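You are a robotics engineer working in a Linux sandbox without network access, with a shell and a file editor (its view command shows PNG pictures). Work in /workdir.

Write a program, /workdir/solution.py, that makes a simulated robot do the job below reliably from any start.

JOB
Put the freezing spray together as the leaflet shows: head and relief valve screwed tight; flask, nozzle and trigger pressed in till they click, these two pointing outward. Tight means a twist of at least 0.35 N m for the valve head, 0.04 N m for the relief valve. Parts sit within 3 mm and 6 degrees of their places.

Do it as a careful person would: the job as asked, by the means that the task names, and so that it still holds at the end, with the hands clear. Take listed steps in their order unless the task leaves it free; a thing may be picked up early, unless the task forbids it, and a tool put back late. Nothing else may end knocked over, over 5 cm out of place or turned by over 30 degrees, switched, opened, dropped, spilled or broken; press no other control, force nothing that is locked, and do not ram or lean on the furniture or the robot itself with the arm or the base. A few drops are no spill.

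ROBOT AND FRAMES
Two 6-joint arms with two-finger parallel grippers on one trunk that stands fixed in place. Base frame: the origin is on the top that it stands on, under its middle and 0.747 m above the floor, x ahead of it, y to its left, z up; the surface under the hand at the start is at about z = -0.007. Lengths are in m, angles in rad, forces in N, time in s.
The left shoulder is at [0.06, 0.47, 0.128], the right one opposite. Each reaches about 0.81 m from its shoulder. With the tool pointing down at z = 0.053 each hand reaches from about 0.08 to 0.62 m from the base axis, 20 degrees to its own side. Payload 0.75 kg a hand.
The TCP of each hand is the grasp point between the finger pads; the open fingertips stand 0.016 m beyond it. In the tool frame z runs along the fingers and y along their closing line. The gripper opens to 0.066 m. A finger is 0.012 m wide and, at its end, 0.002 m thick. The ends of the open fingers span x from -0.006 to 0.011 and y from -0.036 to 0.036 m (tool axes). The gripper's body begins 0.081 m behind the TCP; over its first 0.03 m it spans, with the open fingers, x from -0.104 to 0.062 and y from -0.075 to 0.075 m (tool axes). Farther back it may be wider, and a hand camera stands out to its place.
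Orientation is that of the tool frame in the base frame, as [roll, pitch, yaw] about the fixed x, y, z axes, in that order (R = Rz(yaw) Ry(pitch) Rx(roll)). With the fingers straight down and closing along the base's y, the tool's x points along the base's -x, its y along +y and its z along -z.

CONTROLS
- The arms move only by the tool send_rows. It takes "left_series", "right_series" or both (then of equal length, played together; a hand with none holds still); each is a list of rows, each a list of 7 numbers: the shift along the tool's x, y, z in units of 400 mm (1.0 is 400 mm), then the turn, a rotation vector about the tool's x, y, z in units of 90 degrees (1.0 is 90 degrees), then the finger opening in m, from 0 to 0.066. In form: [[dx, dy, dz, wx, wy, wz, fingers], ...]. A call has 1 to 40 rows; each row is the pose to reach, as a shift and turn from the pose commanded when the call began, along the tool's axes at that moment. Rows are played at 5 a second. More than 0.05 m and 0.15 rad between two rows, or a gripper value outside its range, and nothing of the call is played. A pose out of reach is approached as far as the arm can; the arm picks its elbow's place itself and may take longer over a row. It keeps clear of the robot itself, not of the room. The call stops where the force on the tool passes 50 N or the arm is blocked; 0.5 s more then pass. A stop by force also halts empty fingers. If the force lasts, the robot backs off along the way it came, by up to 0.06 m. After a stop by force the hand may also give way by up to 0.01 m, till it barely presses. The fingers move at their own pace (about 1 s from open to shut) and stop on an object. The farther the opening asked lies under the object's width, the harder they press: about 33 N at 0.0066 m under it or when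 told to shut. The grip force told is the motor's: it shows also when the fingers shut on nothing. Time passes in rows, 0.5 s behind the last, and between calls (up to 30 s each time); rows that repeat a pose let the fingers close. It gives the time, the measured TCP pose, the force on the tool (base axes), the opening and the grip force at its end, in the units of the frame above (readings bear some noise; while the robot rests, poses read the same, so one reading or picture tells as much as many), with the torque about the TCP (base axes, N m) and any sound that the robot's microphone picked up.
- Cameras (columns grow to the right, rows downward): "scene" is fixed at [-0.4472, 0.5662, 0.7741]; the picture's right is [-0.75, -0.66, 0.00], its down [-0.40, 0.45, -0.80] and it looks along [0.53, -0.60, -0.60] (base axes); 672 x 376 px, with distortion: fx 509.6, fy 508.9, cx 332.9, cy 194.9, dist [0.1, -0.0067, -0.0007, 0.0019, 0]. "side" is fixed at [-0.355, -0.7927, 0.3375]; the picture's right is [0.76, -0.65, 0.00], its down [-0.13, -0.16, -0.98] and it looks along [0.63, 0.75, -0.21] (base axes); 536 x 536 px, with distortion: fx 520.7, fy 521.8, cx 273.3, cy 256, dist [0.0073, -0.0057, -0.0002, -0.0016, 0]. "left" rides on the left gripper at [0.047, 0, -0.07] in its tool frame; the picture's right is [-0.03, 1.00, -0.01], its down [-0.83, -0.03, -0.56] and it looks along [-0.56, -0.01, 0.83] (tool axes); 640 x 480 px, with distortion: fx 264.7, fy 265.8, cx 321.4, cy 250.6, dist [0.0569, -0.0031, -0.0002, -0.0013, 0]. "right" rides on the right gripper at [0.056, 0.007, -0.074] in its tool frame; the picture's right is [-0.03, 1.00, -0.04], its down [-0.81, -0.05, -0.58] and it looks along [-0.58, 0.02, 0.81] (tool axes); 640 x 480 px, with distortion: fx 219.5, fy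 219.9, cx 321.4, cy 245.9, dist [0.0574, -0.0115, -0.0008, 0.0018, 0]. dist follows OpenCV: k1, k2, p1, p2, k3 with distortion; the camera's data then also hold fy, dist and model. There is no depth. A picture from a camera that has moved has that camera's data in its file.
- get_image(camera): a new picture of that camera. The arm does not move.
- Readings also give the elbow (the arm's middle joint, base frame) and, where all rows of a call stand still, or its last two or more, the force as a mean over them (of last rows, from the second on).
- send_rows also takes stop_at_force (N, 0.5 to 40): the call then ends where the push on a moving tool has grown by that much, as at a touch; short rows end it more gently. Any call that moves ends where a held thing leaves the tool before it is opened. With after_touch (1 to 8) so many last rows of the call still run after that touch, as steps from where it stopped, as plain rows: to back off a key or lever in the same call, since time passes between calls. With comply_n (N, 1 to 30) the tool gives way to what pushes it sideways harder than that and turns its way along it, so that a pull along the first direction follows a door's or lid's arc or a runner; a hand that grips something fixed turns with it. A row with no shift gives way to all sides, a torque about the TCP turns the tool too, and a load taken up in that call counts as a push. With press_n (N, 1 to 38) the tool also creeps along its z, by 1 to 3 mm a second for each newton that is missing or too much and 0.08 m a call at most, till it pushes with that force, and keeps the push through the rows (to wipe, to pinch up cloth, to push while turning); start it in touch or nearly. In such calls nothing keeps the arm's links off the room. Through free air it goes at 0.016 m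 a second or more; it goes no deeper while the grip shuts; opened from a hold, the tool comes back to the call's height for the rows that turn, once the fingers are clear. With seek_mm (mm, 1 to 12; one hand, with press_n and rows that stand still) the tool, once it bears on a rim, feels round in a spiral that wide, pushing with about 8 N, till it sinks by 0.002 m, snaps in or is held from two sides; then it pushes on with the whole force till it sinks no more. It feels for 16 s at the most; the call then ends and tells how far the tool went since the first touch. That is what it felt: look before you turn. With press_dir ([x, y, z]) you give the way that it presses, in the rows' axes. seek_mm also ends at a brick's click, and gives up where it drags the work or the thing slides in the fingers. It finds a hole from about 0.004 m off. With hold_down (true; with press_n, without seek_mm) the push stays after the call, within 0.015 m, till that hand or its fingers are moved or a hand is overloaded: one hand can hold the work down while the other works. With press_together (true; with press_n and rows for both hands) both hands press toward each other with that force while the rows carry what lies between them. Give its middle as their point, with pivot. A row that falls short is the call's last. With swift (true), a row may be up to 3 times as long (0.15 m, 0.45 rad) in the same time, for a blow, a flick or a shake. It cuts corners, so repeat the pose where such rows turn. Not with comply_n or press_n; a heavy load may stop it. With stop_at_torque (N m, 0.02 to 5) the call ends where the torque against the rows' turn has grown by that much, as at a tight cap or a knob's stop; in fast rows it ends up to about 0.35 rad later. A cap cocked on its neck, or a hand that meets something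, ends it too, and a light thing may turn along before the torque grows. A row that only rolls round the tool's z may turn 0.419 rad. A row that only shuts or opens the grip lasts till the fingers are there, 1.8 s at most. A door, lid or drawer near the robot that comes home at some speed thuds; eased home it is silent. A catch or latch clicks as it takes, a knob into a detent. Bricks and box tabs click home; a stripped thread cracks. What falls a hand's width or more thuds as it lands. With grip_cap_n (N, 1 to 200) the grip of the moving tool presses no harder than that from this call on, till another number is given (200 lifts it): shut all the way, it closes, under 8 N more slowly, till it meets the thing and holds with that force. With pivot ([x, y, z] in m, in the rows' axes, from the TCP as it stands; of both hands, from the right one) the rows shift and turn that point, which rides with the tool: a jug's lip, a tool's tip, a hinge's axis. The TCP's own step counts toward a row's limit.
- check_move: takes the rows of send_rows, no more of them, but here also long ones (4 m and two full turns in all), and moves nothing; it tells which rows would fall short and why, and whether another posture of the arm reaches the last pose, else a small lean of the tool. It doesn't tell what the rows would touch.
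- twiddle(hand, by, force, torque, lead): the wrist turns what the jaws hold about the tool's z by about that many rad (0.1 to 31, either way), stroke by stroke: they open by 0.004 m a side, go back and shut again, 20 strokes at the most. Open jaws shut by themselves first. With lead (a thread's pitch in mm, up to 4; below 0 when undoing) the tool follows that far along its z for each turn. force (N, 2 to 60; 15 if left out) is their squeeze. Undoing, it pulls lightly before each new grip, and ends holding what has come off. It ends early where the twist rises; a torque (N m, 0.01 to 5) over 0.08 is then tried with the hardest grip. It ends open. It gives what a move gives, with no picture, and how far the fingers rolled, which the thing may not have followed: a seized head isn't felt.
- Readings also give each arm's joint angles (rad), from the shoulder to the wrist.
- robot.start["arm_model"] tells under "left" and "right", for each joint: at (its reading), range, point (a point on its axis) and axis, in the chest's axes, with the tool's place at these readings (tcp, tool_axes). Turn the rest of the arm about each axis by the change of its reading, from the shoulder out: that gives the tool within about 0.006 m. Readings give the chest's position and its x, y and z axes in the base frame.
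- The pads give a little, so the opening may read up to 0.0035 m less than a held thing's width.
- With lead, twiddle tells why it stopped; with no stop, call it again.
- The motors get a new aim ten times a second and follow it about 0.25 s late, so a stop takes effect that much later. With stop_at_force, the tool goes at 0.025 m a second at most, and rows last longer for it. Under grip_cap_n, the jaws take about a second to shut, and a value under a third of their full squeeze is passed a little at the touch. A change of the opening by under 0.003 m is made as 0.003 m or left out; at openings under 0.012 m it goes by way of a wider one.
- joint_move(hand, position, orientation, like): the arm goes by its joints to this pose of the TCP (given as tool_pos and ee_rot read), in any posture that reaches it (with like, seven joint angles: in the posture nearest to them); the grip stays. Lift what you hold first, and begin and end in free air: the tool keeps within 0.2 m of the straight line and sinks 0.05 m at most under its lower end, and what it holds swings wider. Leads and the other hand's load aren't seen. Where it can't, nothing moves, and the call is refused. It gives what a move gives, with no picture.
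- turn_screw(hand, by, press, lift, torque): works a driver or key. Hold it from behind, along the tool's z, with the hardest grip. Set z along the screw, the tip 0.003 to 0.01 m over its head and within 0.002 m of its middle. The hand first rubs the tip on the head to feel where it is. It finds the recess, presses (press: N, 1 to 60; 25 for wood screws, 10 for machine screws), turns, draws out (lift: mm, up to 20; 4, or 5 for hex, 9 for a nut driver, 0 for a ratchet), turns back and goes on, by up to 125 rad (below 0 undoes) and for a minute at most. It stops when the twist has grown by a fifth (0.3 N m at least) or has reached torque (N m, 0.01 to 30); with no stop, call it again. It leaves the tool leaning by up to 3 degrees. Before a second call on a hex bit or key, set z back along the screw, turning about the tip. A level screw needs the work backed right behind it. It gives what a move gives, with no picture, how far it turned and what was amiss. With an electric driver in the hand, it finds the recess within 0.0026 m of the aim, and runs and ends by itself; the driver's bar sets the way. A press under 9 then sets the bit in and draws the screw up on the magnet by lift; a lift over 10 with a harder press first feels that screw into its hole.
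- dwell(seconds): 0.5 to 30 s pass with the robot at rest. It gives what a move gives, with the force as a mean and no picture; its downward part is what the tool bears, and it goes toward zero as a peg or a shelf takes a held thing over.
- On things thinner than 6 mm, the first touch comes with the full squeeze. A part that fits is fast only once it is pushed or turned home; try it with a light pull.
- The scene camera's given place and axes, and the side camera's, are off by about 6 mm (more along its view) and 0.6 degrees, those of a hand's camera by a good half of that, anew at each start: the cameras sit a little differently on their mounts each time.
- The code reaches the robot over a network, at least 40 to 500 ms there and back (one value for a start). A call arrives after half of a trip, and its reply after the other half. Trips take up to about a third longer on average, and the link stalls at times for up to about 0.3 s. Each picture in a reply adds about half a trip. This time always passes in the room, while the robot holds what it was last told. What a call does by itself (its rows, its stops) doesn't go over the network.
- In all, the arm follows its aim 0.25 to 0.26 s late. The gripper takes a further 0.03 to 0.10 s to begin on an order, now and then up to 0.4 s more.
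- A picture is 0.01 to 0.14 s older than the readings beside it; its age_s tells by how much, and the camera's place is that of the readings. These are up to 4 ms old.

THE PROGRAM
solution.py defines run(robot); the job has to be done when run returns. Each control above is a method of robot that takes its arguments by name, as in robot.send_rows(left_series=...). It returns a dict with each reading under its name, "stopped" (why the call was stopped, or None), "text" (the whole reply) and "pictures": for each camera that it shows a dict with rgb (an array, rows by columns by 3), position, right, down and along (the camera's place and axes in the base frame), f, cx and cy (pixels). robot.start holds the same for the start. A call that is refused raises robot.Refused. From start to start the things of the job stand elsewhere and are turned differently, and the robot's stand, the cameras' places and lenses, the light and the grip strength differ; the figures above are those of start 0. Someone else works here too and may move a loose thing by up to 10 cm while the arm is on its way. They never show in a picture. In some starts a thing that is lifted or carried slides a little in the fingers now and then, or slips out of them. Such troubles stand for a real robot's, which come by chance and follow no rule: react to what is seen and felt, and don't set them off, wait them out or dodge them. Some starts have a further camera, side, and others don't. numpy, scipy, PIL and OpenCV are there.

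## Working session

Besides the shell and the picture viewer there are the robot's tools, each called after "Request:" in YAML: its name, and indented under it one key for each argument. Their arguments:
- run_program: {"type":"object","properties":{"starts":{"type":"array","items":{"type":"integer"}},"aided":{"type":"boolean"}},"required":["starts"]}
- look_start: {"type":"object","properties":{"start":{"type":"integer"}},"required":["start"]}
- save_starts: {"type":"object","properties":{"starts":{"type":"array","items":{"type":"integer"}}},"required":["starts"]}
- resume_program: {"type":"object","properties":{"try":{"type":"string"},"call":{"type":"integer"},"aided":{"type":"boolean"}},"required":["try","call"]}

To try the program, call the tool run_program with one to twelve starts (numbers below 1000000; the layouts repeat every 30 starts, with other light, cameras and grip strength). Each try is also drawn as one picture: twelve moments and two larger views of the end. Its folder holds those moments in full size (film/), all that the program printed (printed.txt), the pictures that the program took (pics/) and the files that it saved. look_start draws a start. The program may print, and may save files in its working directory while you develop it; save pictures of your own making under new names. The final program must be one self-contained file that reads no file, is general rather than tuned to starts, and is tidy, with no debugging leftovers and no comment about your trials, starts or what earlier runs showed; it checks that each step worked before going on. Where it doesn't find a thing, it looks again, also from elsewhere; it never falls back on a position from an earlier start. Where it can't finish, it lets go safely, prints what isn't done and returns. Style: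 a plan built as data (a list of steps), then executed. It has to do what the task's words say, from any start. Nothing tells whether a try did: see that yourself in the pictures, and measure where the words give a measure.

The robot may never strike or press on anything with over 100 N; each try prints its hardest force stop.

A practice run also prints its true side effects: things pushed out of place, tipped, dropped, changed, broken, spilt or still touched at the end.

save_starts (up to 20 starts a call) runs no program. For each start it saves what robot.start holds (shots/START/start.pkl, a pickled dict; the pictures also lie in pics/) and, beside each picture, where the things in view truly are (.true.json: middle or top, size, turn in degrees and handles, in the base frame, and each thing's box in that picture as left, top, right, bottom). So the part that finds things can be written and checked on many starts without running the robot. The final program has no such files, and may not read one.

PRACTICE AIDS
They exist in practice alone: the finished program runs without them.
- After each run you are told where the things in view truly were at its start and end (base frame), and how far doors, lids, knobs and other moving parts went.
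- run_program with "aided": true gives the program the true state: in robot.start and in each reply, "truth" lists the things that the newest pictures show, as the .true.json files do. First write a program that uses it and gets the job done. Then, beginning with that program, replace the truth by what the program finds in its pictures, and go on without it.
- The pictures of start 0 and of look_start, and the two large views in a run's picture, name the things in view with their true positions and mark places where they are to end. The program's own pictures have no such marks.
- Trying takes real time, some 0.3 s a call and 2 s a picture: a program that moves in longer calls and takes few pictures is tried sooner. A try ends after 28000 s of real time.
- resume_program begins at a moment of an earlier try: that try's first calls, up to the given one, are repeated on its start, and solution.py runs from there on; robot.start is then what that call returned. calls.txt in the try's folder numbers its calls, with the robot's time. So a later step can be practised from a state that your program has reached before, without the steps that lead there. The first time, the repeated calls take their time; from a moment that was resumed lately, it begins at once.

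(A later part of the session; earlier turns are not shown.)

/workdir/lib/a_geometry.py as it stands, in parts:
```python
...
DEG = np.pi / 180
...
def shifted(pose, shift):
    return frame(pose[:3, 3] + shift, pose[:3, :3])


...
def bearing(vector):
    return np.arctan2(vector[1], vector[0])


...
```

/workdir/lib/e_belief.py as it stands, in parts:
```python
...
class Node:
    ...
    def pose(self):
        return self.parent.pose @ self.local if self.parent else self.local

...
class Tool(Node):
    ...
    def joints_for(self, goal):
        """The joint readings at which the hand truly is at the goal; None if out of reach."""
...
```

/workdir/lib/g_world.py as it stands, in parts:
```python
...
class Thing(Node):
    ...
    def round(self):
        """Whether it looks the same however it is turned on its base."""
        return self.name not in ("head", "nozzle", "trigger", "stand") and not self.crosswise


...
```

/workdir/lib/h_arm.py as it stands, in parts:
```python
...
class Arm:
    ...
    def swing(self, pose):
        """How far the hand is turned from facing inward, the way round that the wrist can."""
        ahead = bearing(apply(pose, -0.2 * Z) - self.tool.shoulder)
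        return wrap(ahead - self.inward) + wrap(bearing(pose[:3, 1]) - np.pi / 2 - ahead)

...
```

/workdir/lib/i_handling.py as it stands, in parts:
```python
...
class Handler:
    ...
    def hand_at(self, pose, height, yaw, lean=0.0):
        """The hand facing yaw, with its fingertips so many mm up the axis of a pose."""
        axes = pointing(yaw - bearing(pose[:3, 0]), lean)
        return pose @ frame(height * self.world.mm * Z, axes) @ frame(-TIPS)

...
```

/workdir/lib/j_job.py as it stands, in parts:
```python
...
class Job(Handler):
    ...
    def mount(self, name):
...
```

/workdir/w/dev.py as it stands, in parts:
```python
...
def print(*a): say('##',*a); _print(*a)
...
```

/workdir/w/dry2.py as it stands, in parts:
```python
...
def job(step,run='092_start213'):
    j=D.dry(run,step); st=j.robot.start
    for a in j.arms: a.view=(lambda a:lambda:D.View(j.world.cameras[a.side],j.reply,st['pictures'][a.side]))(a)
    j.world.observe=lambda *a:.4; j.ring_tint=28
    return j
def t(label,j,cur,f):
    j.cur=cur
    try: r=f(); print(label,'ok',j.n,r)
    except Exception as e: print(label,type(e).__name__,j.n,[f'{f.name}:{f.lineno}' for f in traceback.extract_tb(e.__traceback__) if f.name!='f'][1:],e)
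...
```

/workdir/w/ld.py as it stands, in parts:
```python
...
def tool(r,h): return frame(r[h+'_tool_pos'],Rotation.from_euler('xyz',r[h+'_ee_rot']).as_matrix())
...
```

```bash
cd /workdir && cat lib/j_job.py
```

```text
# ---------------------------------------------------------------- the job

@dataclass(frozen=True)
class Thread:
    """How a part is screwed down."""

    pitch: float    # mm
    seated: float   # N m, the twists of two strokes together once it no longer runs freely
    tight: float    # the twist read once it is tight, with a margin for the wrist's friction
    push: float     # N, with which each hand bears down while it is tightened
    squeeze: float  # N, so that the fingers slip before the thread strips


THREADS = {"head": Thread(2, 0.4, 0.52, 12, 200), "valve": Thread(1, 0.22, 0.13, 5, 24)}
RESTING_PUSH = 6


class Job(Handler):
    """The steps that the plan is made of. Each can be tried again after a setback."""

    def __init__(self, robot):
        super().__init__(robot)
        self.holder, self.worker = self.arms
        self.strokes = dict.fromkeys(THREADS, 0)
        self.ring_seated = False

    def survey(self):
        self.anchor()
        for arm in self.arms:
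            back = frame([0.22, np.clip(arm.pose[1, 3], -0.4, 0.4), 0.24], arm.pose[:3, :3])
            arm.move(back, arm.station(*PARKED))
        self.find(*SEARCH_ORDER)
        side = self.things["stand"].pose[1, 3] - self.things["flask"].pose[1, 3]
        self.holder, self.worker = sorted(self.arms, key=lambda arm: arm.sign * side)

    def spot_costs(self, spots):
        """How ill spots suit the spray: far for an arm, or close to the trunk or to things."""
        relief = self.world.relief(None, self.things["foot"])
        points = np.c_[spots, np.full(len(spots), self.world.table.pose[2, 3])]
        holding = frame([0.13, 0, 0.07], pointing(self.holder.inward, 86 * DEG))
        trunk = (holding - self.holder.as_read(holding))[:2, 3]
        costs = ((spots[:, 0] - 0.14) / 0.06) ** 2
        costs += 100 * ramp(norm(spots - trunk), 0.115, 0.09) ** 2
        for arm, easy in ((self.worker, 0.45), (self.holder, 0.47)):
            reach = norm(spots - arm.tool.shoulder[:2])
            costs += 11 * ramp(reach, easy, easy + 0.1) ** 2 + 60 * ramp(reach, 0.5, 0.56) ** 2
        for margin, weight in ((0.055, 100), (0.06, 2), (0.07, 1)):
            costs += weight * (relief.lack(points, margin) > 0.002)
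        for low in (self.things[name] for name in ("ring", "valve", "head")):
            costs += 4 * bool(low.parent) * ramp(norm(spots - low.pose[:2, 3]), 0.125, 0.085)
        return costs

    def set_foot(self):
        """Stand the foot on a free spot that both hands reach well."""
        foot = self.things["foot"]
        if not foot.parent:
            self.find("foot")
        self.make_way(None)
        grid = product(np.arange(0.09, 0.252, 0.005), np.arange(-0.08, 0.082, 0.005))
        spots = np.array([foot.pose[:2, 3], *grid])
        costs = self.spot_costs(spots)
        if foot.parent is self.world.table and costs[0] < costs.min() + 1.1:
            self.mounted = ["foot"]
        else:
            self.spot.nominal = frame([*spots[costs.argmin()], 0])
            self.mount("foot")

    def handiest(self, name):
        """The arm that holds a part, or else the one that takes it most easily."""
        thing = self.things[name]
        usual = None if name == "foot" else self.worker if name in RESTS else self.holder

        def ease(arm):
            strain = arm.strain(thing.pose @ self.grasp(arm, name))
            return 25 * arm.sign * thing.pose[1, 3] + 5 * (arm is usual) - min(strain, 1000)

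        return max([arm for arm in self.arms if thing.parent is arm.tool] or self.arms, key=ease)

    def take(self, name):
        arm = self.handiest(name)
        if arm is self.steadying:
            self.release()
        self.make_way(arm)
        thing = self.things[name]
        in_foot = (name == "flask" and thing.parent is self.carrier(name)
                   and not self.misplaced(name, 2))
        if thing.parent is not arm.tool and not in_foot:
            self.pick(arm, name)
        return arm

    def fetch(self, name):
        """Have a part upright in a hand, wherever it has got to."""
        lost = [other for other in (name, "foot") if not self.things[other].parent]
        if lost:
            self.find(*lost)
        if self.things[name].crosswise:
            self.stand_up(self.take(name), name)
        elif name in ON_PEGS and isinstance(self.things[name].parent, Tool):
            self.put_on_rest(self.take(name), name)  # held as it is, it has failed to go on
        if "head" in self.mounted and not self.steadying:
            self.steady()
        return self.take(name)

    def mount(self, name):
        part, arm = PARTS[name], self.fetch(name)
        if self.load(arm):
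            self.place(arm, name)
            self.let_go(arm, name)
        if part.clicks and not self.clicked:
            self.push_home(arm, name)
        if not (part.clicks and self.clicked):
            if self.inspect(arm, name):
                self.things[name].parent = None
                raise Setback(f"the {name} does not show in its place")
            if part.clicks or name != "foot" and self.misplaced(name, part.thread):
                raise Setback(f"the {name} has not gone home")
        else:
            self.fasten(name)
            self.inspect(arm, name)
        self.mounted.append(name)

    def secure(self, name):
        """Put a part that only balances onto its rest, or taking the ring may shake it off."""
        thing, (low, high) = self.things[name], BALANCING[name]
        balancing = thing.parent and low < norm(self.off_rest(name)[:2]) < high
        if isinstance(thing.parent, Tool) or balancing and not thing.crosswise:
            self.put_on_rest(self.take(name), name)

    def lay_ring(self):
        """Drop the ring over the neck, and see to it that it falls to the shoulder."""
        arm, ring = self.worker, self.things["ring"]
        if not ring.parent:
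            self.find("ring")
        if ring.parent is not self.things["flask"]:
            self.place(self.fetch("ring"), "ring")
        for _ in range(4):
            side = self.ring_hook(arm)
            if side is None:
                self.mounted.append("ring")
                return
            self.unhook_ring(arm, side)
        raise Setback("the ring hangs on the neck")

    def fasten(self, name):
        thing = self.things[name]
        seat = turned(frame(self.seat(name)[:3, 3]), bearing(thing.local[:3, 0]))
        thing.tie(seat, spread([0.3, 0.3, 0.5], [0.4, 0.4, np.inf]))

    def level_hand(self, back):
        """The holding hand level with the sleeve, this far back from it."""
        centre = self.world.body(self.things["flask"]).world(73 * Z)
        yaw = bearing(centre - self.holder.tool.shoulder)
        return frame(centre, pointing(yaw, 86 * DEG)) @ frame(-back * Z)

    def steady(self):
        """Take the sleeve from the side and press it down, which keeps the flask from turning."""
        arm = self.holder
        if not self.steadying:
            self.make_way(None)
            arm.grip(WIDE_OPEN)
            arm.anchor(arm.joints_for(shifted(self.level_hand(0.11), 0.13 * Z)))
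            self.steadying = arm
            arm.move(self.level_hand(0.07))
            self.look(arm, *self.mounted)
            arm.settle(self.level_hand(0.055), leeway=FAIR)
            self.look(arm, *self.mounted)
        arm.move(self.level_hand(0), step=0.01)
        arm.settle(self.level_hand(0), leeway=FAIR)
        arm.grip(0)
        if abs(arm.tool.opening - PARTS["sleeve"].width * self.world.mm) > 0.005:
            self.release()
            raise Setback("the fingers missed the sleeve")
        arm.stand = arm.tool.joints
        arm.bear(RESTING_PUSH)
        self.unsettle(1.5)

    def renew_hold(self):
        """Take the sleeve anew once the holding hand has slid down it, toward the table."""
        arm = self.holder
        if arm.stand is not None and arm.tool.jacobian[2] @ (arm.stand - arm.tool.joints) > 0.011:
            arm.stand = None
            arm.roll(0, WIDE_OPEN)
        if arm.stand is None:
            self.steady()

    def release(self):
        arm = self.steadying
        if arm:
            arm.stand = None
            arm.roll(0, WIDE_OPEN)
            for back in (0, 0.005, 0.02, 0.045, 0.08):
                arm.settle(shifted(self.level_hand(back), -0.005 * Z), leeway=ROUGH)
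            arm.move(shifted(self.level_hand(0.11), 0.13 * Z))
            arm.anchor(arm.joints_for(arm.station(*PARKED)))
            self.steadying = None

    def stroke_start(self):
        """Quarter turns from this yaw keep the working hand's camera off the holding hand."""
        return (45 + 25 * self.worker.sign) * DEG

    def over_axis(self, name, yaw, clear=0.0):
        """The working hand with its own axis on that of a mounted part."""
        return self.hand_at(self.things[name].pose, PARTS[name].tips + clear, yaw) @ frame(TIPS * X)

    def come_over(self, name, yaw):
        """Bring the open working hand down round a mounted part."""
        arm = self.worker
        arm.fingers = self.gape(name)
        self.arrive(arm, self.over_axis(name, yaw, 55))
        self.things[name].loosen(spread([0.5, 0.5, 1], [0.5, 0.5, 3]))
        self.look(arm, *self.mounted)
        arm.settle(self.over_axis(name, yaw, 35), leeway=FAIR)
        self.look(arm, *self.mounted)
        arm.move(self.over_axis(name, yaw, 2), step=0.01)

    def line_up(self, name, yaw):
        """Swing the opened fingers back round a mounted part, and centre them on it."""
        arm = self.worker
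        if not arm.fingers:
            arm.roll(wrap(arm.inward + arm.swing(arm.pose) - yaw), self.gape(name), grip_cap_n=200)
        self.renew_hold()
        if self.popped:
            self.catch_flask(yaw)
        self.unsettle()
        self.things["head"].loosen(spread(0.2, [0, 0, 5]))
        self.things[name].loosen(spread([0, 0, 0.3], 0))
        if self.look(arm, *self.mounted)[name] < -0.1 and self.strokes[name] < 6:
            self.mounted.remove(name)
            self.strokes[name] = 0
            self.lose(name)
        arm.settle(self.over_axis(name, yaw), leeway=spread([1.2, 1.2, 1.5], 1.3))

    def catch_flask(self, yaw):
        """The holding hand's push may pop the foot off the flask; press it in again by the head."""
        arm, start = self.worker, self.worker.pose
        arm.grip(WIDE_OPEN)
        arm.settle(self.over_axis("head", yaw), leeway=FAIR)
        arm.grip(0, grip_cap_n=200)
        self.clicked = self.popped = False
        self.press(arm, 0.005)
        self.popped |= not self.clicked
        arm.grip(WIDE_OPEN)
        arm.move(start, step=0.01)

    def turn(self, name, angle):
        """Grip a part, turn it clockwise, and tell the twist that it then takes."""
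        arm = self.worker
        arm.roll(angle, 0, grip_cap_n=THREADS[name].squeeze)
        if abs(arm.tool.opening - PARTS[name].width * self.world.mm) > 0.0045:
            raise Setback(f"the fingers missed the {name}")
        self.things[name].nominal = turned(self.things[name].nominal, -angle)
        return arm.reading("wrist_torque")[2]

    def screw(self, name):
        """Run a part down by quarter turns, more warily toward the end, and tighten it."""
        thing, thread, yaw = self.things[name], THREADS[name], self.stroke_start()
        if name in self.mounted:
            self.come_over(name, yaw)
        else:
            self.place(self.fetch(name), name, yaw)
            self.let_go(self.worker, name)
            self.mounted.append(name)
        twists = [0.0]
        for stroke in range(19):
            self.line_up(name, yaw)
            self.strokes[name] += 1
            parts = 1 if self.strokes[name] < 10 else 3
            for _ in range(parts):
                twists.append(self.turn(name, np.pi / 2 / parts))
                if sum(twists[-2:]) > thread.seated:
                    break
            lead = min(thread.pitch / 4 * MM, (thing.local - self.seat(name))[2, 3])
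            thing.nominal = shifted(thing.nominal, -lead * Z)
            if (sum(twists[-2:]) > thread.seated or stroke > 15) and self.tighten(name, yaw):
                thing.loosen(spread([0.5, 0.5, 2], [1, 1, 0]))
                self.fasten(name)
                return
        raise Setback(f"the {name} does not come tight")

    @contextmanager
    def pressed(self, name, yaw):
        """Grip a part and bear down with both hands, so that the flask does not turn along."""
        self.line_up(name, yaw)
        self.turn(name, 0)
        self.worker.bear(THREADS[name].push)
        self.holder.bear(max(THREADS[name].push, RESTING_PUSH))
        yield
        self.holder.bear(RESTING_PUSH)
        self.worker.grip(self.gape(name), grip_cap_n=200)
        self.renew_hold()

    def tighten(self, name, yaw, ease=0.0):
        """Turn a seated part in small steps, maybe after easing it, and tell if it is tight."""
        with self.pressed(name, yaw):
            if ease:
                self.turn(name, -ease)
                self.turn(name, ease - 8 * DEG)
            tight = any(self.turn(name, 2 * DEG) > THREADS[name].tight for _ in range(20))
        return tight and not self.popped

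    def slacken(self, name):
        """Back a tight part off by half a turn."""
        thing, yaw = self.things[name], self.stroke_start() - np.pi / 2
        self.come_over(name, yaw)
        with self.pressed(name, yaw):
            self.turn(name, -np.pi / 2)
        self.line_up(name, yaw)
        self.turn(name, -np.pi / 2)
        self.worker.grip(self.gape(name))
        thing.nominal = shifted(thing.nominal, THREADS[name].pitch / 2 * MM * Z)

    def ring_bulge(self, swing):
        """Look at a quarter of the ring, and tell what it adds to the ring's offset, in mm."""
        arm, head = self.worker, self.things["head"]
        yaw = arm.inward + arm.sign * swing * DEG
        self.travel(arm, self.hand_at(head.pose, 58, yaw) @ frame(0.025 * X))
        self.unsettle()
        view = arm.view()
        self.world.observe(head, view)
        ways = np.array([rot((yaw + angle * DEG) * Z) @ -X for angle in range(-44, 45, 2)])
        band = ways[:, None] * np.arange(22, 31, 0.25)[:, None] - 3 * Z
        tints = cv2.blur(view.colours(head.pose[:3, 3] + band * self.world.mm) @ ORANGE, (1, 3))
        widths = 0.25 * ramp(tints / self.ring_tint, 0.1, 1).sum(1)
        # Where the ring shows at all, it is already 2.5 mm out.
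        return (2.5 * ramp(widths, 0.1, 0.5) + widths) @ ways / 90

    def ring_offset(self):
        """How far the ring is off centre at the least, by what shows of it under the head."""
        for offset in accumulate(map(self.ring_bulge, (150, 60, -30, -120))):
            if norm(offset) > 1.8:
                break
        return norm(offset)

    def seat_ring(self):
        """The head's last turn may drag the ring out; then ease the head and tighten it anew.

        Now and then it is backed off farther, for the ring may be caught under its edge.
        """
        ease = 55 * DEG
        for allowed, farther in zip(np.linspace(1.25, 1.8, 21), cycle([False, False, True])):
            self.ring_seated = self.ring_offset() < allowed
            if self.ring_seated:
                return
            if farther:
                self.slacken("head")
            else:
                self.come_over("head", self.stroke_start() - ease)
            if farther or not self.tighten("head", self.stroke_start() - ease, ease):
                self.screw("head")

    def sight_pegs(self):
        """See how the head is turned; from one side the relief valve may hide a peg."""
        arm, head = self.worker, self.things["head"]
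        for yaw in self.stroke_start() - np.array([0, 60, 30]) * DEG:
            self.travel(arm, arm.within_reach(self.over_axis("head", yaw, 60)))
            self.unsettle(1.5)
            if self.world.search(head, [arm.view()], head.parent, all_turns(head.pose),
                                 spread([3, 3, 0], [0, 0, 16]), spread([2, 2, 1], [1, 1, 10])):
                self.fasten("head")
                return
        raise Setback("the pegs do not show")

    def face(self):
        """Turn the whole spray by its head, so that the pegs stand clear of the holding hand."""
        arm, head, yaw = self.worker, self.things["head"], self.stroke_start()
        on_nozzle = self.seat("nozzle") @ self.grasp(arm, "nozzle")
        for _ in range(4):
            self.sight_pegs()
            angle = (bearing(head.pose[:3, 0]) - bearing(self.holder.pose[:3, 1]) + 0.4) % np.pi
            angle = min(angle - 0.4, angle - 0.4 + np.pi,
                        key=lambda turn: turn + arm.strain(turned(head.pose, -turn) @ on_nozzle))
            if angle < 0.4:
                return
            self.come_over("head", yaw)
            self.holder.bear(0)
            strokes = int(angle / 1.75) + 1
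            for _ in range(strokes):
                self.line_up("head", yaw)
                self.turn("head", angle / strokes)
            arm.grip(WIDE_OPEN)
            self.holder.bear(RESTING_PUSH)
        raise Setback("the spray does not turn")

    def snug(self):
        """Make sure that pressing on the pegs has not loosened the head."""
        axis = self.things["head"].pose[:3, 0]
        yaw = bearing(axis * np.sign(axis[0]))
        self.come_over("head", yaw)
        if not self.tighten("head", yaw):
            raise Setback("the head does not come tight")

    def finish(self):
        self.park(self.worker)
        self.release()
        self.unsettle(1.5)
        names = ("head", "valve", "trigger", "nozzle")
        unseen = self.inspect(self.worker, *names)
        self.park(self.worker)
        amiss = [name for name in names if name in unseen or self.misplaced(name)]
        amiss += [] if self.ring_seated else ["ring"]
        if amiss:
            raise Setback("not seen in place: " + ", ".join(amiss))

    def recover(self):
        """After a setback, bring the hands up into free air and look for what is lost."""
        for arm in self.arms:
            if arm is self.steadying and not arm.fingers:
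                arm.bear(RESTING_PUSH)
            if arm is self.steadying or self.parked(arm):
                continue
            load = self.load(arm)
            if load and not self.holds(arm, load.name):
                load.parent = None
            if not self.load(arm):
                wider = 0 if arm.fingers else 0.012
                arm.grip(max(arm.fingers, arm.tool.opening + wider), grip_cap_n=200)
            self.travel(arm, shifted(arm.pose, max(0.17 - arm.pose[2, 3], 0.01) * Z))
            if self.lost():
                arm.grip(arm.fingers if self.load(arm) else WIDE_OPEN)
                self.locate(self.lost(), [arm.view()])

    def give_up(self):
        """Put back what is held, and take the hands away."""
        for arm in self.arms:
            load = self.load(arm)
            if load:
                goal = self.source @ inverse(load.local)
                self.travel(arm, shifted(goal, (0.11 if load.name == "tube" else 0.03) * Z))
                self.sink(arm, goal)
                arm.grip(self.gape(load.name))
                load.put(self.world.table, inverse(self.world.table.pose) @ load.pose, ROUGH)
        self.make_way(None)
        self.release()


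PLAN = [
    ("find the parts", Job.survey),
    ("stand the foot where both hands reach it", Job.set_foot),
    ("press the flask into the foot", Job.mount, "flask"),
    ("slide the sleeve over the flask", Job.mount, "sleeve"),
    ("make sure of the dip tube on the stand", Job.secure, "tube"),
    ("make sure of the nozzle on the stand", Job.secure, "nozzle"),
    ("make sure of the trigger on the stand", Job.secure, "trigger"),
    ("lay the seal ring round the neck", Job.lay_ring),
    ("hang the dip tube into the flask", Job.mount, "tube"),
    ("set the valve head on the neck", Job.mount, "head"),
    ("hold the spray steady", Job.steady),
    ("screw the valve head tight", Job.screw, "head"),
    ("see that the head has not squeezed the seal ring out", Job.seat_ring),
    ("screw the relief valve on tight", Job.screw, "valve"),
    ("turn the pegs clear of the holding hand", Job.face),
    ("press the trigger on, pointing outward", Job.mount, "trigger"),
    ("press the nozzle on, pointing outward", Job.mount, "nozzle"),
    ("check that the valve head is still tight", Job.snug),
    ("clear the hands and check the spray", Job.finish),
]
TRIES = 6


def attempt(job, action, *arguments):
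    """Carry out an action; tell what went wrong, if anything did."""
    try:
        action(job, *arguments)
    except Setback as setback:
        return str(setback)
    return None


def execute(job, plan):
    for number, (title, *step) in enumerate(plan):
        for _ in range(TRIES):
            trouble = attempt(job, *step)
            if not trouble:
                break
            print(f"Setback ({title}): {trouble}")
            attempt(job, Job.recover)
        else:
            attempt(job, Job.give_up)
            print("Not done: " + "; ".join(title for title, *_ in plan[number:]))
            return
    print("The spray is put together.")


def run(robot):
    execute(Job(robot), PLAN)
```

```bash
cd /workdir && cat w/dry.py w/dry2.py w/plan30.py w/ed.py w/dev.py w/ty.py
```

```text
import sys; sys.path.insert(0,'/workdir/w')
from replay import *
import traceback
def dry(run,step):
    G,j,r,L=replay(run,step); globals().update({k:v for k,v in G.items() if k[0]!='_' and k not in('print','run')})
    def call(control,**kw):
        for a in j.arms:
            if kw.get('hand')==a.side: q=np.delete(kw['like'],2)
            elif a.side+'_series' in kw:
                q=a.aim; P=a.tool.linkage.forward(q)[0]
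                for row in kw[a.side+'_series']:
                    q=a.tool.linkage.solve(P@frame(np.array(row[:3])*.4,rot(np.array(row[3:6])*np.pi/2)),q); assert q is not None
            else: continue
            q=2*q-a.aim_for(q,q-a.aim); P=a.tool.linkage.forward(q)[0]; j.reply=dict(j.reply); j.n+=1
            j.reply.update({a.side+'_joint angles':np.insert(q,2,0),a.side+'_tool_pos':P[:3,3],a.side+'_ee_rot':Rotation.from_matrix(P[:3,:3]).as_euler('xyz'),a.side+'_opening':a.fingers or j.width(j.cur),'stopped':None,'text':''})
        j.world.read(j.reply); return j.reply
    j.n=0; j.call=call; j.look=lambda a,*N:dict.fromkeys(N,.4); j.check_hold=lambda a,n,*N:dict.fromkeys(N,.4); j.review=lambda *a:True
    return j
if __name__=='__main__':
  import numpy; rng=numpy.random.default_rng(0)
  for name,step in(('tube',6),('trigger',12),('nozzle',13),('valve',10)):
    for k in range(3):
        j=dry('078_start138',step); t=j.things[name]; j.cur=name; a=j.worker
        t.put(j.world.table,frame([rng.uniform(.22,.3),rng.uniform(-.25,0),.008],rot(Z*rng.uniform(0,7))@rot(X*(-1)**k*np.pi/2)),spread(1,1))
        g=j.grasp(a,name); P=j.perch(a,name,g).pose@g; q=a.tool.joints_for(P)
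        print(name,f'swing {a.swing(t.pose@g)/DEG:.0f} ',None if q is None else q/DEG,end=' ')
        try: j.fetch(name); print('ok',j.n)
        except Exception as e: print('FAIL',j.n,[f'{f.name}:{f.lineno}' for f in traceback.extract_tb(e.__traceback__)][1:],e)
# walk through code paths with a kinematic stand-in, to catch slips of the pen
import sys; sys.path.insert(0,'/workdir/w')
import dry as D, traceback, pickle, numpy as np
def job(step,run='092_start213'):
    j=D.dry(run,step); st=j.robot.start
    for a in j.arms: a.view=(lambda a:lambda:D.View(j.world.cameras[a.side],j.reply,st['pictures'][a.side]))(a)
    j.world.observe=lambda *a:.4; j.ring_tint=28
    return j
def t(label,j,cur,f):
    j.cur=cur
    try: r=f(); print(label,'ok',j.n,r)
    except Exception as e: print(label,type(e).__name__,j.n,[f'{f.name}:{f.lineno}' for f in traceback.extract_tb(e.__traceback__) if f.name!='f'][1:],e)
if __name__=='__main__':
    j=job(7); t('ring',j,'ring',j.lay_ring); t('unhook',j,'ring',lambda:j.unhook_ring(j.worker,D.X))
    j=job(12); j.renew_hold=lambda:0; t('slack',j,'head',lambda:j.slacken('head')); t('seat',j,'head',j.seat_ring); j.come_over('head',0); j.popped=True; t('pop',j,'head',lambda:j.line_up('head',0))
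    j=job(2); j.set_on('flask',2); t('flask',j,'flask',lambda:j.mount('flask'))
    j=job(15); t('pick',j,'trigger',lambda:j.take('trigger')); t('trig',j,'trigger',lambda:j.mount('trigger'))
    j=job(18); t('finish',j,'head',j.finish)
    j.listen('pop'); print(j.popped,j.clicked); j.listen('snap'); print(j.popped,j.clicked); j.listen('snap'); print(j.popped,j.clicked)
exec(open('/workdir/w/off.py').read()); exec(open('/workdir/w/tru.py').read())
def setup(s):
    f=Fake(); f.start=pickle.load(open(f'/workdir/shots/{s}/start.pkl','rb')); j=Job(f); T=truth(s); w=j.world
    if not all(n in T for n in NAMES.values()): return None
    k=T['spray parts stand']['size'][0]/.22; w.belief.mean[w.size[0]]=np.log(k/.97); w.table.nominal=frame(T['spray parts stand']['foot_top_z'][0]*Z)
    for n,t in j.things.items(): t.put(w.table,inverse(w.table.pose)@_tpose(T,n,k),spread(1,1))
    side=j.things['stand'].pose[1,3]-j.things['flask'].pose[1,3]; j.holder,j.worker=sorted(j.arms,key=lambda a:a.sign*side)
    return j
if __name__=='__main__':
  for s in map(int,sys.argv[1:]):
    j=setup(s); o=[]
    if not j: print(s,'-'); continue
    for n in PARTS:
        arm=j.worker if n in RESTS else j.holder; t=j.things[n]; t0=time.time(); p=t.pose@j.grasp(arm,n); R=j.world.relief(arm.tool,t)
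        hand=apply(p,arm.tool.body(opening=j.gape(n)).shape.points*MM); lack=R.lack(hand[hand[:,2]>p[2,3]],0.002).max()
        lf=truth(s).get('leaflet'); gap=1
        if lf:
            q=apply(inverse(frame([*lf['centre'][:2],0],rot(Z*(lf['yaw']+90)*DEG))),hand); a,b,c=lf['size']; gap=np.maximum(abs(q[:,1])-a/2,-b/2*(1-q[:,2]/c)-q[:,0]).min()
        if gap<.04: o.append(f'{n} LEAF{gap*1000:.0f}')
        if arm.strain(p)>2.5 or lack>-.002 or n=='ring': o.append(f"j{arm.tool.joints_for(p)[5]/DEG:.0f} "+f"{n} s{arm.swing(p)/DEG:.0f} l{-p[2,0]/DEG:.0f} r{p[2,1]/DEG:.0f} c{arm.strain(p):.1f}"+(f' HIT{lack*1000:.0f}' if lack>-.002 else ''))
        t.parent=None
    print(s,*o,sep=' | ')
def ed(p,*pairs):
    p='/workdir/'+p; s=open(p).read()
    for a,b in zip(pairs[::2],pairs[1::2]):
        assert s.count(a)==1,(s.count(a),a)
        s=s.replace(a,b)
    open(p,'w').write(s)
def meth(p,name,new):
    """replace a whole method"""
    import re
    p='/workdir/'+p; s=open(p).read(); assert s.count(f'    def {name}(')==1,name
    i=s.index(f'    def {name}('); m=re.compile(r'\n\n+(?=    [d@#]|[^ \n])').search(s,i); j=m.start()+1 if m else len(s)
    open(p,'w').write(s[:i]+new.strip('\n')+'\n'+s[j:] if new else s[:i]+s[j+1:])


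# ======== development wrapper (not part of the final program)
import os,pickle,time,traceback
cv2.setNumThreads(1)
np.set_printoptions(precision=1,suppress=True,linewidth=220)
NAMES=dict(foot='spray foot',flask='spray flask',sleeve='insulating sleeve',ring='seal ring',tube='dip tube',head='valve head',valve='relief valve',nozzle='spray nozzle',trigger='spray trigger',stand='spray parts stand')
TRUTH={}; LOG=[]; TILES=[]; FITS=[]; _out=open('log.txt','w')
def say(*a): _out.write(' '.join(str(x) for x in a)+'\n'); _out.flush()
_print=print
def print(*a): say('##',*a); _print(*a)
def tpose(n):
    T=TRUTH; k=T['spray flask']['size'][2]/.127 if 'spray parts stand' not in T else T['spray parts stand']['size'][0]/.22
    t=T[NAMES[n]]; R=rot(Z*(t.get('yaw',0)+(180 if n=='trigger' else 0))*DEG)
    z=t['foot_top_z'][0] if 'foot_top_z' in t else t['top_z']-.0045*k
    return frame(np.r_[t['centre'][:2],z+(.05*k if n=='trigger' else 0)]+R@X*k*dict(nozzle=-.0285,trigger=-.0155).get(n,0),R)
def tile(fit,label='',S=200):
    o=fit.outline()
    if o is None: return None
    lo,hi=o.pixels.min(0),o.pixels.max(0); c=(lo+hi)/2; s=S*.7/max((hi-lo).max(),30)
    im=cv2.warpAffine(fit.picture.rgb[...,::-1].clip(0,255).astype(np.uint8),np.array([[s,0,S/2-s*c[0]],[0,s,S/2-s*c[1]]]),(S,S),flags=cv2.INTER_CUBIC); im=(255*(im/255)**.8).astype(np.uint8)
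    for u in o.pixels: cv2.circle(im,tuple(int(v) for v in ((u-c)*s+S/2)*8),6,(255,255,0),-1,cv2.LINE_AA,3)
    im=im[::-1,::-1].copy()
    for col,t in(((0,0,0),3),((0,255,255),1)): cv2.putText(im,f'{label} {fit.support:.2f} s{fit.seen:.1f} m{fit.surprise:.1f}',(2,12),0,.4,col,t)
    return im
class Short(dict):
    def __repr__(s): return f"<{s['name'].split()[-1]} {s['centre']} y{s.get('yaw')} t{s.get('tilt')} z{s.get('foot_top_z',s.get('top_z'))}>"
class Spy:
    def __init__(s,r): s.r=r; s.start=r.start; s.Refused=r.Refused; s.note(r.start,'start',{})
    def note(s,r,name,kw):
        TRUTH.update({t['name']:Short(t) for t in r.get('truth',[])}); LOG.append(dict(r,call=name,kw=kw,pictures={c:{**p,'rgb':None} for c,p in r.get('pictures',{}).items()}))
    def __getattr__(s,name):
        def f(**kw):
            if time.time()-T0>CAP or os.path.exists('/workdir/STOP'): raise RuntimeError('time cap')
            r=getattr(s.r,name)(**kw); s.note(r,name,kw)
            if 'time' in r:
                h=kw.get('hand') or('left' if 'left_series' in kw else 'right'); o={a:(len(b) if "series" in a else np.round(b,3).tolist()) for a,b in kw.items() if "hand" not in kw}
                extra=[l for l in r['text'].split('\n') if not l.startswith(('time','left_','right_','chest','left joints','right joints')) and l.strip()]
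                say(f"  {CALL0[0]+len(LOG)-1} t{r['time']} {name.replace('send_rows','')}{h[0] if 'hand' in kw else ''}",str(o).replace('_series','').replace("'",''),np.array(r[h+'_tool_pos'])*1000,'F',r[h+'_ft_force'],'T',r[h+'_wrist_torque'],f"op{r[h+'_opening']*1000:.1f} g{r[h+'_gripper_force']}",*extra)
            return r
        return f
_fit=World.fit; QUIET=[0]
def _logged(self,thing,view):
    f=_fit(self,thing,view)
    if f and not QUIET[0] and f.seen>.2 and f.length>30:
        label=f"{view.n}{view.camera.parent.side[0]} {thing.name}"
        say(f'    fit {label} sup{f.support:.2f} seen{f.seen:.2f} len{f.length:.0f} m{f.surprise:.1f}',f.twist/spread(1,1))
        key=lambda b:next((k for k,s in SHAPES.items() if s.solids[0] is b.shape.solids[0]),None) or ('trunk' if b.shape is TRUNK_SHAPE else next(round(t.opening/MM,1) for t in self.tools.values() if t.body().shape is b.shape))
        FITS.append(dict(n=view.n,side=view.camera.parent.side,cast=view.camera.cast,camera=f.camera,prior=f.prior,bodies=[(key(b),b.pose,b.scale) for b in(f.body,*f.screens)],support=f.support,held=isinstance(thing.parent,Tool)))
        if f.support<.55 or f.surprise>4:
            t=tile(f,label)
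            if t is not None: TILES.append(t)
    return f
World.fit=_logged
def _wrap(cls,name,before=None,after=None):
    g=getattr(cls,name)
    def f(*a,**k):
        if before: before(*a,**k)
        r=g(*a,**k)
        if after: after(r,*a,**k)
        return r
    setattr(cls,name,f)
def _q(v): QUIET[0]=v
_wrap(World,'search',lambda *a:_q(1),lambda r,w,t,V,*a:(_q(0),say('search',t.name,len(V),r,t.pose[:3,3]*1000,f'{bearing(t.pose[:3,0])/DEG:.0f}',TRUTH.get(NAMES[t.name]))))
_wrap(View,'__init__',after=lambda r,v,*a:setattr(v,'n',len(LOG)-1))
_wrap(Handler,'sink',after=lambda r,j,a,g:say('sink left',f'{r*1000:.1f}',j.clicked))
_wrap(Handler,'pick',after=lambda r,j,a,n:say('in hand',n,f'swing {a.swing(a.pose)/DEG:.0f}',(j.world.body(j.things[n],j.things[n].local).world(PARTS[n].tips*Z)-TIPS)*1000,j.things[n].local[:2,2]/DEG,f'op {a.tool.opening*1000-PARTS[n].width*j.world.scale:.1f}'))
_wrap(Job,'turn',after=lambda r,j,n,a,*p:say('turn',n,f'{a/DEG:.0f}: {r*100:.0f} hold {j.holder.reading("ft_force")[2]:.0f}',rel(n),TRUTH.get('spray foot','')))
_wrap(Handler,'inspect',after=lambda r,j,a,*N:say('seen',*[f"{n}{(j.things[n].local-j.seat(n))[:3,3]*1000}t{np.arccos(min(j.things[n].local[2,2],1))/DEG:.0f} / {rel(n)}" for n in N if n!='foot'],r or ''))
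def ringoff():
    if not TRUTH: return ''
    o=np.mean([TRUTH[NAMES[n]]['centre'][:2] for n in('flask','sleeve','foot')],0); c=np.array(TRUTH['seal ring']['corners'])[:,:2]-o; s=np.linalg.lstsq(np.c_[2*c,np.ones(4)],(c**2).sum(1),rcond=None)[0]
    return (2*s[:2]+TRUTH['seal ring']['centre'][:2]-o)/3*1000
def rstate():
    if not TRUTH: return 0,0,0
    t,f,h=TRUTH['seal ring'],TRUTH['spray flask'],TRUTH['valve head']
    o=np.array(h['centre'][:2])*.6+.4*np.array(f['centre'][:2])
    c=(np.array(t['corners'])[:,:2]-o)*1000; s=np.linalg.lstsq(np.c_[2*c,np.ones(4)],(c**2).sum(1),rcond=None)[0]
    e=(s[:2]+2*(t['centre'][:2]-o)*1000)/3
    return round(float(norm(e)),1),round(bearing(e)/DEG),h['yaw']-f['yaw']
def _ringlog(r,j,a,*N):
    t=j.things['ring']
    if 'ring' in N and isinstance(t.parent,Tool) and TRUTH:
        c=np.array(TRUTH['seal ring']['corners']); n=unit(np.cross(c[2]-c[0],c[3]-c[1])); say('ring est',(t.pose-j.things['flask'].pose)[:3,3]*1000,t.pose[:2,2]/DEG,'true',(tpose('flask')[:3,3]-TRUTH['seal ring']['centre'])*-1000-2.2*Z,n[:2]*np.sign(n[2])/DEG)
_wrap(Handler,'look',after=_ringlog)
_wrap(Handler,'look',after=lambda r,j,a,*N:[say('yaw',f'{twist_between(j.seat(n),j.things[n].local)[5]/DEG:.1f}',rel(n)) for n in N[-1:] if n in('trigger','nozzle') and j.things[n].parent is j.things['head']])
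_wrap(Job,'ring_bulge',after=lambda r,j,s:say('bulge',f'{norm(r):.2f}',rstate(),f'{bearing(r)/DEG:.0f}'))
_wrap(Job,'ring_offset',after=lambda r,j:say('offset',f'{r:.2f}',rstate(),f'tint {j.ring_tint:.0f}'))
_wrap(Job,'catch_flask',after=lambda r,j,y:print('caught flask',not j.popped))
_wrap(Handler,'stand_up',after=lambda r,j,a,n:say('stood',rel(n)))
def rel(n):
    """true pose of a part on its carrier"""
    try:
        k=TRUTH['spray parts stand']['size'][0]/.22; L=inverse(tpose(PARTS[n].on))@tpose(n)
        return f"{n}{L[:3,3]*1000-np.array(PARTS[n].seat)*k}y{wrap(bearing(L[:3,0])-bearing(PARTS[n].seat))/DEG:.0f}t{TRUTH[NAMES[n]].get('tilt',0)}"
    except KeyError: return ''
def _nodes(j): w=j.world; return [None,w.table,j.spot,*w.things.values(),*w.tools.values(),*[t.parent for t in w.tools.values()],*w.cameras.values()]
def _plain(o): return {k:v for k,v in vars(o).items() if isinstance(v,(int,float,str,np.ndarray,np.generic)) or k in('mounted','strokes','misses')}
CALL0=[0]; START0=[None]
def checkpoint(j,name):
    w=j.world; N=_nodes(j); n=CALL0[0]+len(LOG)-1; A=[None,*j.arms]
    pickle.dump(dict(call=n,belief=(w.belief.mean,w.belief.cov),nodes=[(N.index(x.parent),_plain(x)) for x in N[1:]],arms=[_plain(a) for a in j.arms],job=_plain(j),roles={k:A.index(getattr(j,k)) for k in('holder','worker','steadying')},truth={k:dict(v) for k,v in TRUTH.items()},reply={k:v for k,v in j.reply.items() if k!='pictures'}),open(f'ck_{name}.pkl','wb'))
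    if not os.path.exists('start.pkl'): pickle.dump(START0[0] or j.robot.start,open('start.pkl','wb'))
    return n
def restore(robot,run,step):
    d=pickle.load(open(f'/workdir/runs/{run}/ck_{step}.pkl','rb')); robot.start=START0[0]=pickle.load(open(f'/workdir/runs/{run}/start.pkl','rb')); j=Job(robot); j.reply=d['reply']; w=j.world; N=_nodes(j); CALL0[0]=d['call']
    w.belief.mean,w.belief.cov=d['belief']; vars(j).update(d['job']); TRUTH.update({k:Short(v) for k,v in d['truth'].items()})
    for x,(p,v) in zip(N[1:],d['nodes']): x.parent=N[p]; vars(x).update(v)
    for a,v in zip(j.arms,d['arms']): vars(a).update(v)
    for k,i in d['roles'].items(): setattr(j,k,[None,*j.arms][i])
    return j
def resume(robot,prefix):
    import glob
    J=lambda r:np.r_[r['left_joint angles'],r['right_joint angles']]
    p=min(glob.glob(f'/workdir/runs/{prefix}*/ck_*.pkl'),key=lambda p:norm(J(pickle.load(open(p,'rb'))['reply'])-J(robot.start)))
    say('resumed',p); return restore(robot,p.split('/')[-2],p.split('ck_')[-1][:-4])
CAP=globals().get('CAP',4700); _attempt=attempt; T0=time.time()
def attempt(job,action,*a):
    i=next((i for i,s in enumerate(PLAN) if s[1:]==(action,*a)),None)
    if os.path.exists('/workdir/STOP') or os.path.exists('STOP'): raise RuntimeError('stopped by hand')
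    n=checkpoint(job,i) if i is not None and not os.path.exists(f'ck_{i}.pkl') else CALL0[0]+len(LOG)-1
    say(f'== {i} {action.__name__}',*a,f'call {n} real {time.time()-T0:.0f} k {job.world.scale:.3f}')
    r=_attempt(job,action,*a)
    if TRUTH and i is not None and i>1: say('true',*[rel(n) for n in(a or job.mounted[1:]*(i>12))])
    return r
_run=run
def run(robot):
    t0=time.time(); c0=time.process_time()
    try: _run(Spy(robot))
    except Exception: say(traceback.format_exc()); print("CRASH",traceback.format_exc()[-200:])
    finally:
        print(f'{len(LOG)} calls, {time.time()-t0:.0f} s, cpu {time.process_time()-c0:.0f} s'); pickle.dump(LOG,open('log.pkl','wb')); pickle.dump(FITS,open('fits.pkl','wb'))
        for j in range(0,len(TILES),60):
            tl=TILES[j:j+60]
            while len(tl)%10: tl.append(0*tl[0])
            cv2.imwrite(f'fits{j//60}.jpg',np.vstack([np.hstack(tl[i:i+10]) for i in range(0,len(tl),10)]),[1,92])
_wrap(Handler,'put_on_rest',after=lambda r,j,a,n:say('rested',n,j.off_rest(n),TRUTH.get(NAMES[n])))
import glob,re,sys,pickle,numpy as np
W=lambda a:(a+180)%360-180
for p in sorted(sum([[q[:-8] for q in glob.glob(f'runs/{a}*/log.pkl')] for a in sys.argv[1:]],[])):
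    L=pickle.load(open(p+'/log.pkl','rb')); T={}; S=[]
    for x in L: T.update({k['name']:k for k in x.get('truth',[])}); S.append(dict(T))
    snaps=[i for i,x in enumerate(L) if 'snap' in str(x.get('heard')) and i>300][-2:]
    if len(snaps)<2 or not T: continue
    out=p[-3:]
    for i,n in zip(snaps,('spray trigger','spray nozzle')):
        j=max(k for k in range(i) if L[k]['call']=='get_image'); h=lambda k:S[k]['valve head']['yaw']
        out+=f" | {n[6]} {'held' if L[i]['right_gripper_force']>20 and L[i]['left_gripper_force']>20 else 'push'} n{i-j}"+''.join(f" {W(S[k][n]['yaw']-h(k)):+.0f}/t{S[k][n].get('tilt')}" for k in(j,i-1,i,i+3,len(L)-1))+f" dh{W(h(i)-h(j)):+.0f}"
    print(out,f"dz {1000*(T['spray nozzle']['centre'][2]-T['valve head']['centre'][2])/(T['spray parts stand']['size'][0]/.22):.1f}")
```

```bash
cd /workdir && cp -r lib old/v095b 2>/dev/null; ls old | tail -3; grep -n "^==\|^##" runs/095_start296/log.txt | tail -30; sed -n 1,105p lib/a_geometry.py | grep -n "def \|class "; grep -n "def joints_for" -A22 lib/e_belief.py; grep -n "class Linkage" -A48 lib/a_geometry.py
```

```text
v094
v095
v095b
533:== 10 steady call 373 real 855 k 0.956
562:== 11 screw head call 393 real 883 k 0.956
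675:== 12 seat_ring call 454 real 1316 k 0.956
742:== 13 screw valve call 493 real 1604 k 0.956
932:## Setback (screw the relief valve on tight): the fingers missed the valve
933:== None recover call 595 real 2558 k 0.956
938:== 13 screw valve call 599 real 2616 k 0.956
990:== 14 face call 626 real 2816 k 0.956
1041:== 15 mount trigger call 658 real 3067 k 0.956
1105:== 16 mount nozzle call 695 real 3338 k 0.956
1106:## Setback (press the nozzle on, pointing outward): the right arm does not reach
1107:== None recover call 695 real 3338 k 0.956
1111:== 16 mount nozzle call 698 real 3361 k 0.956
1112:## Setback (press the nozzle on, pointing outward): the right arm does not reach
1113:== None recover call 698 real 3361 k 0.956
1117:== 16 mount nozzle call 701 real 3384 k 0.956
1118:## Setback (press the nozzle on, pointing outward): the right arm does not reach
1119:== None recover call 701 real 3384 k 0.956
1123:== 16 mount nozzle call 704 real 3400 k 0.956
1124:## Setback (press the nozzle on, pointing outward): the right arm does not reach
1125:== None recover call 704 real 3400 k 0.956
1129:== 16 mount nozzle call 707 real 3417 k 0.956
1130:## Setback (press the nozzle on, pointing outward): the right arm does not reach
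1131:== None recover call 707 real 3417 k 0.956
1135:== 16 mount nozzle call 710 real 3434 k 0.956
1136:## Setback (press the nozzle on, pointing outward): the right arm does not reach
1137:== None recover call 710 real 3434 k 0.956
1141:== None give_up call 713 real 3450 k 0.956
1151:## Not done: press the nozzle on, pointing outward; check that the valve head is still tight; clear the hands and check the spray
1152:## 723 calls, 3486 s, cpu 134 s
21:def rot(vector):
25:def rotvec(matrix):
29:def frame(position=(0, 0, 0), rotation=None):
37:def inverse(pose):
41:def apply(pose, points):
45:def nudged(pose, twist):
50:def shifted(pose, shift):
54:def turned(pose, angle):
59:def all_turns(pose, count=12):
63:def twist_between(start, goal):
67:def carried(slopes, lever):
72:def spread(shift, turn):
77:def norm(vectors):
81:def unit(vectors):
85:def dot(a, b):
89:def wrap(angle):
93:def bearing(vector):
97:def pointing(yaw, tilt=0.0):
102:def turn_onto(a, b):
162:    def joints_for(self, goal):
163-        """The joint readings at which the hand truly is at the goal; None if out of reach."""
164-        goal = nudged(inverse(self.parent.pose) @ goal, -self.belief.mean[self.slots])
165-        ahead = bearing(goal[:3, 3] - 0.2 * goal[:3, 2])
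166-        sense, tilt = self.linkage.axes[0, 2], np.arctan2(norm(goal[:2, 2]), -goal[2, 2])
167-        turn = pointing(ahead, tilt).T @ goal[:3, :3]
168-        roll = np.arctan2(turn[1, 0] - turn[0, 1], turn[0, 0] + turn[1, 1])
169-        guess = np.array([sense * ahead, 0, 1.6 + 0.7 * tilt, 0, 1.5 - 1.7 * tilt, sense * roll])
170-        joints = self.linkage.solve(shifted(goal, self.shoulder) @ inverse(self.rounding), guess)
171-        if joints is None:
172-            return None
173-        errors = self.error_model(self.linkage.forward(joints)[1])
174-        return joints - errors @ self.belief.mean[self.errors]
175-
176-    def body(self, pose=None, opening=None):
177-        opening = self.opening if opening is None else opening
178-        return Body(gripper_shape(round(opening / MM, 1)), self.pose if pose is None else pose)
```

```bash
cd /workdir && sed -n 95,178p lib/e_belief.py; cat w/replay.py | head -40
export OMP_NUM_THREADS=1 OPENBLAS_NUM_THREADS=1
cat > w/t1.py <<'E'
import sys; sys.path.insert(0,'/workdir/w')
import dry2, dry as D, numpy as np
j=dry2.job(16,'095_start296'); a=j.worker; t=j.things['nozzle']; DEG=D.DEG
print(a.side,t.pose[:3,3],D.bearing(t.pose[:3,0])/DEG, a.tool.linkage.__dict__.keys())
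for yaw in (D.bearing(-t.pose[:3,0]),D.bearing(t.pose[:3,0])):
    P=j.hand_at(t.pose,23.5,yaw)
    for up in (0,.075,.12):
        q=a.tool.joints_for(D.shifted(P,up*D.Z)); print(yaw/DEG,up,None if q is None else (q/DEG).round(), a.swing(P)/DEG)
dry2.t('noz',j,'nozzle',lambda:j.mount('nozzle'))
E
python w/t1.py
```

```text
    def forward(self, joints):
        """The tool's pose, and its twist for each unit of each joint."""
        pose, points, axes = np.eye(4), [], []
        for point, axis, angle in zip(self.points, self.axes, joints - self.rest):
            points.append(apply(pose, point))
            axes.append(pose[:3, :3] @ axis)
            turn = rot(axis * angle)
            pose = pose @ frame(point - turn @ point, turn)
        pose = pose @ self.tool
        return pose, np.c_[np.cross(axes, pose[:3, 3] - points), axes].T

    def solve(self, goal, joints):
        """The joint angles near the given ones that reach the goal; None if there are none."""
        for _ in range(40):
            pose, slopes = self.forward(joints)
            miss = twist_between(pose, goal)
            if norm(miss) < 1e-6:
                inside = (joints > self.limits[:, 0] + 0.03) & (joints < self.limits[:, 1] - 0.03)
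                return joints if inside.all() else None
            step = np.linalg.solve(slopes.T @ slopes + 1e-5 * np.eye(6), slopes.T @ miss)
            joints = wrap(joints + step * min(1, 0.4 / abs(step).max()))
        return None


class Tool(Node):
    """Where a hand truly is: its reading, corrected for the errors of the arm."""

    DRIFT = spread(0.7, 0.17)

    def __init__(self, belief, side, start):
        self.side = side
        self.linkage = Linkage(start["arm_model"][side], start["chest position"])
        self.shoulder = self.linkage.points[0]
        mount = Node(belief, None, frame(self.shoulder), spread(8, 0.4))
        super().__init__(belief, mount, sigmas=self.DRIFT)
        self.errors = belief.add([0.03] * 6 + [0.02] * 2)
        self.joints = self.linkage.rest
        self.read(start)

    def read(self, reply):
        joints = np.array(reply[self.side + "_joint angles"])[JOINTS]
        self.belief.fade(self.slots, np.exp(-norm(joints - self.joints)), self.DRIFT)
        self.joints, self.opening = joints, reply[self.side + "_opening"]
        self.stated = frame(reply[self.side + "_tool_pos"],
                            Rotation.from_euler("xyz", reply[self.side + "_ee_rot"]).as_matrix())
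        pose, self.jacobian = self.linkage.forward(joints)
        self.rounding = inverse(pose) @ self.stated

    @staticmethod
    def error_model(jacobian):
        """Each joint is off by a constant; shoulder and elbow also bend with their lever."""
        return np.c_[np.eye(6), np.diag(jacobian[2])[:, 1:3]]

    def true_joints(self):
        return self.joints + self.error_model(self.jacobian) @ self.belief.mean[self.errors]

    @property
    def local(self):
        pose = self.linkage.forward(self.true_joints())[0] @ self.rounding
        return nudged(shifted(pose, -self.shoulder), self.belief.mean[self.slots])

    def local_slopes(self):
        slopes = super().local_slopes()
        jacobian = self.linkage.forward(self.true_joints())[1]
        slopes[:, self.errors] = jacobian @ self.error_model(self.jacobian)
        return slopes

    def joints_for(self, goal):
        """The joint readings at which the hand truly is at the goal; None if out of reach."""
        goal = nudged(inverse(self.parent.pose) @ goal, -self.belief.mean[self.slots])
        ahead = bearing(goal[:3, 3] - 0.2 * goal[:3, 2])
        sense, tilt = self.linkage.axes[0, 2], np.arctan2(norm(goal[:2, 2]), -goal[2, 2])
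        turn = pointing(ahead, tilt).T @ goal[:3, :3]
        roll = np.arctan2(turn[1, 0] - turn[0, 1], turn[0, 0] + turn[1, 1])
        guess = np.array([sense * ahead, 0, 1.6 + 0.7 * tilt, 0, 1.5 - 1.7 * tilt, sense * roll])
        joints = self.linkage.solve(shifted(goal, self.shoulder) @ inverse(self.rounding), guess)
        if joints is None:
            return None
        errors = self.error_model(self.linkage.forward(joints)[1])
        return joints - errors @ self.belief.mean[self.errors]

    def body(self, pose=None, opening=None):
        opening = self.opening if opening is None else opening
        return Body(gripper_shape(round(opening / MM, 1)), self.pose if pose is None else pose)
# replay(run, step, lib): job restored at a checkpoint with a robot that gives the logged replies
import glob,pickle,sys,os
def replay(run,step,lib='lib'):
    os.makedirs('/tmp/rp',exist_ok=True); os.chdir('/tmp/rp'); [os.remove(f) for f in glob.glob('*.pkl')]
    G={'__name__':'builtins'}
    for f in sorted(glob.glob(f'/workdir/{lib}/*.py'))+['/workdir/w/dev.py']: exec(compile(open(f).read(),f,'exec'),G)
    d='/workdir/runs/'+run; L=pickle.load(open(d+'/log.pkl','rb')); cv2=G['cv2']
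    F={c:sorted(glob.glob(f'{d}/pics/*_{c}.png'),key=lambda f:int(os.path.basename(f).split('_')[0])) for c in('left','right','scene','side')}
    for r in L:
        for c,p in r.get('pictures',{}).items(): p['file']=F[c].pop(0) if F[c] else None
    class R:
        Refused=KeyError; start=L[0]; i=pickle.load(open(f'{d}/ck_{step}.pkl','rb'))['call']
        def __getattr__(s,name):
            def f(**kw):
                if name=='joint_move'!=L[s.i+1]['call']: raise KeyError('refused')
                s.i+=1; r=L[s.i]; assert r['call']==name,(s.i,name,r['call'])
                return dict(r,pictures={c:dict(p,rgb=cv2.imread(p['file'])[...,::-1]) for c,p in r['pictures'].items()}) if name=='get_image' else r
            return f
    r=R(); return G,G['restore'](G['Spy'](r),run,step),r,L
right [ 0.2 -0.2  0. ] 84.03209218188651 dict_keys(['rest', 'limits', 'points', 'axes', 'tool'])
-95.96790781811349 0 [ 65.   3. 120.  -2.  57. 161.] -185.96785756307074
-95.96790781811349 0.075 [ 65.  -3. 112.  -2.  71. 161.] -185.96785756307074
-95.96790781811349 0.12 [ 65.  -5. 105.  -2.  80. 161.] -185.96785756307074
84.03209218188651 0 [ 66.   4. 119.  -2.  57. -19.] -5.967857563070729
84.03209218188651 0.075 [ 66.  -2. 111.  -2.  72. -19.] -5.967857563070729
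84.03209218188651 0.12 [ 66.  -4. 104.  -2.  80. -19.] -5.967857563070729
noz Setback 0 ['<lambda>:9', 'mount:107', 'fetch:104', 'take:90', 'pick:356', 'approach:332', 'arrive:229', 'travel:225', 'move:128', 'joints_for:76'] the right arm does not reach
```

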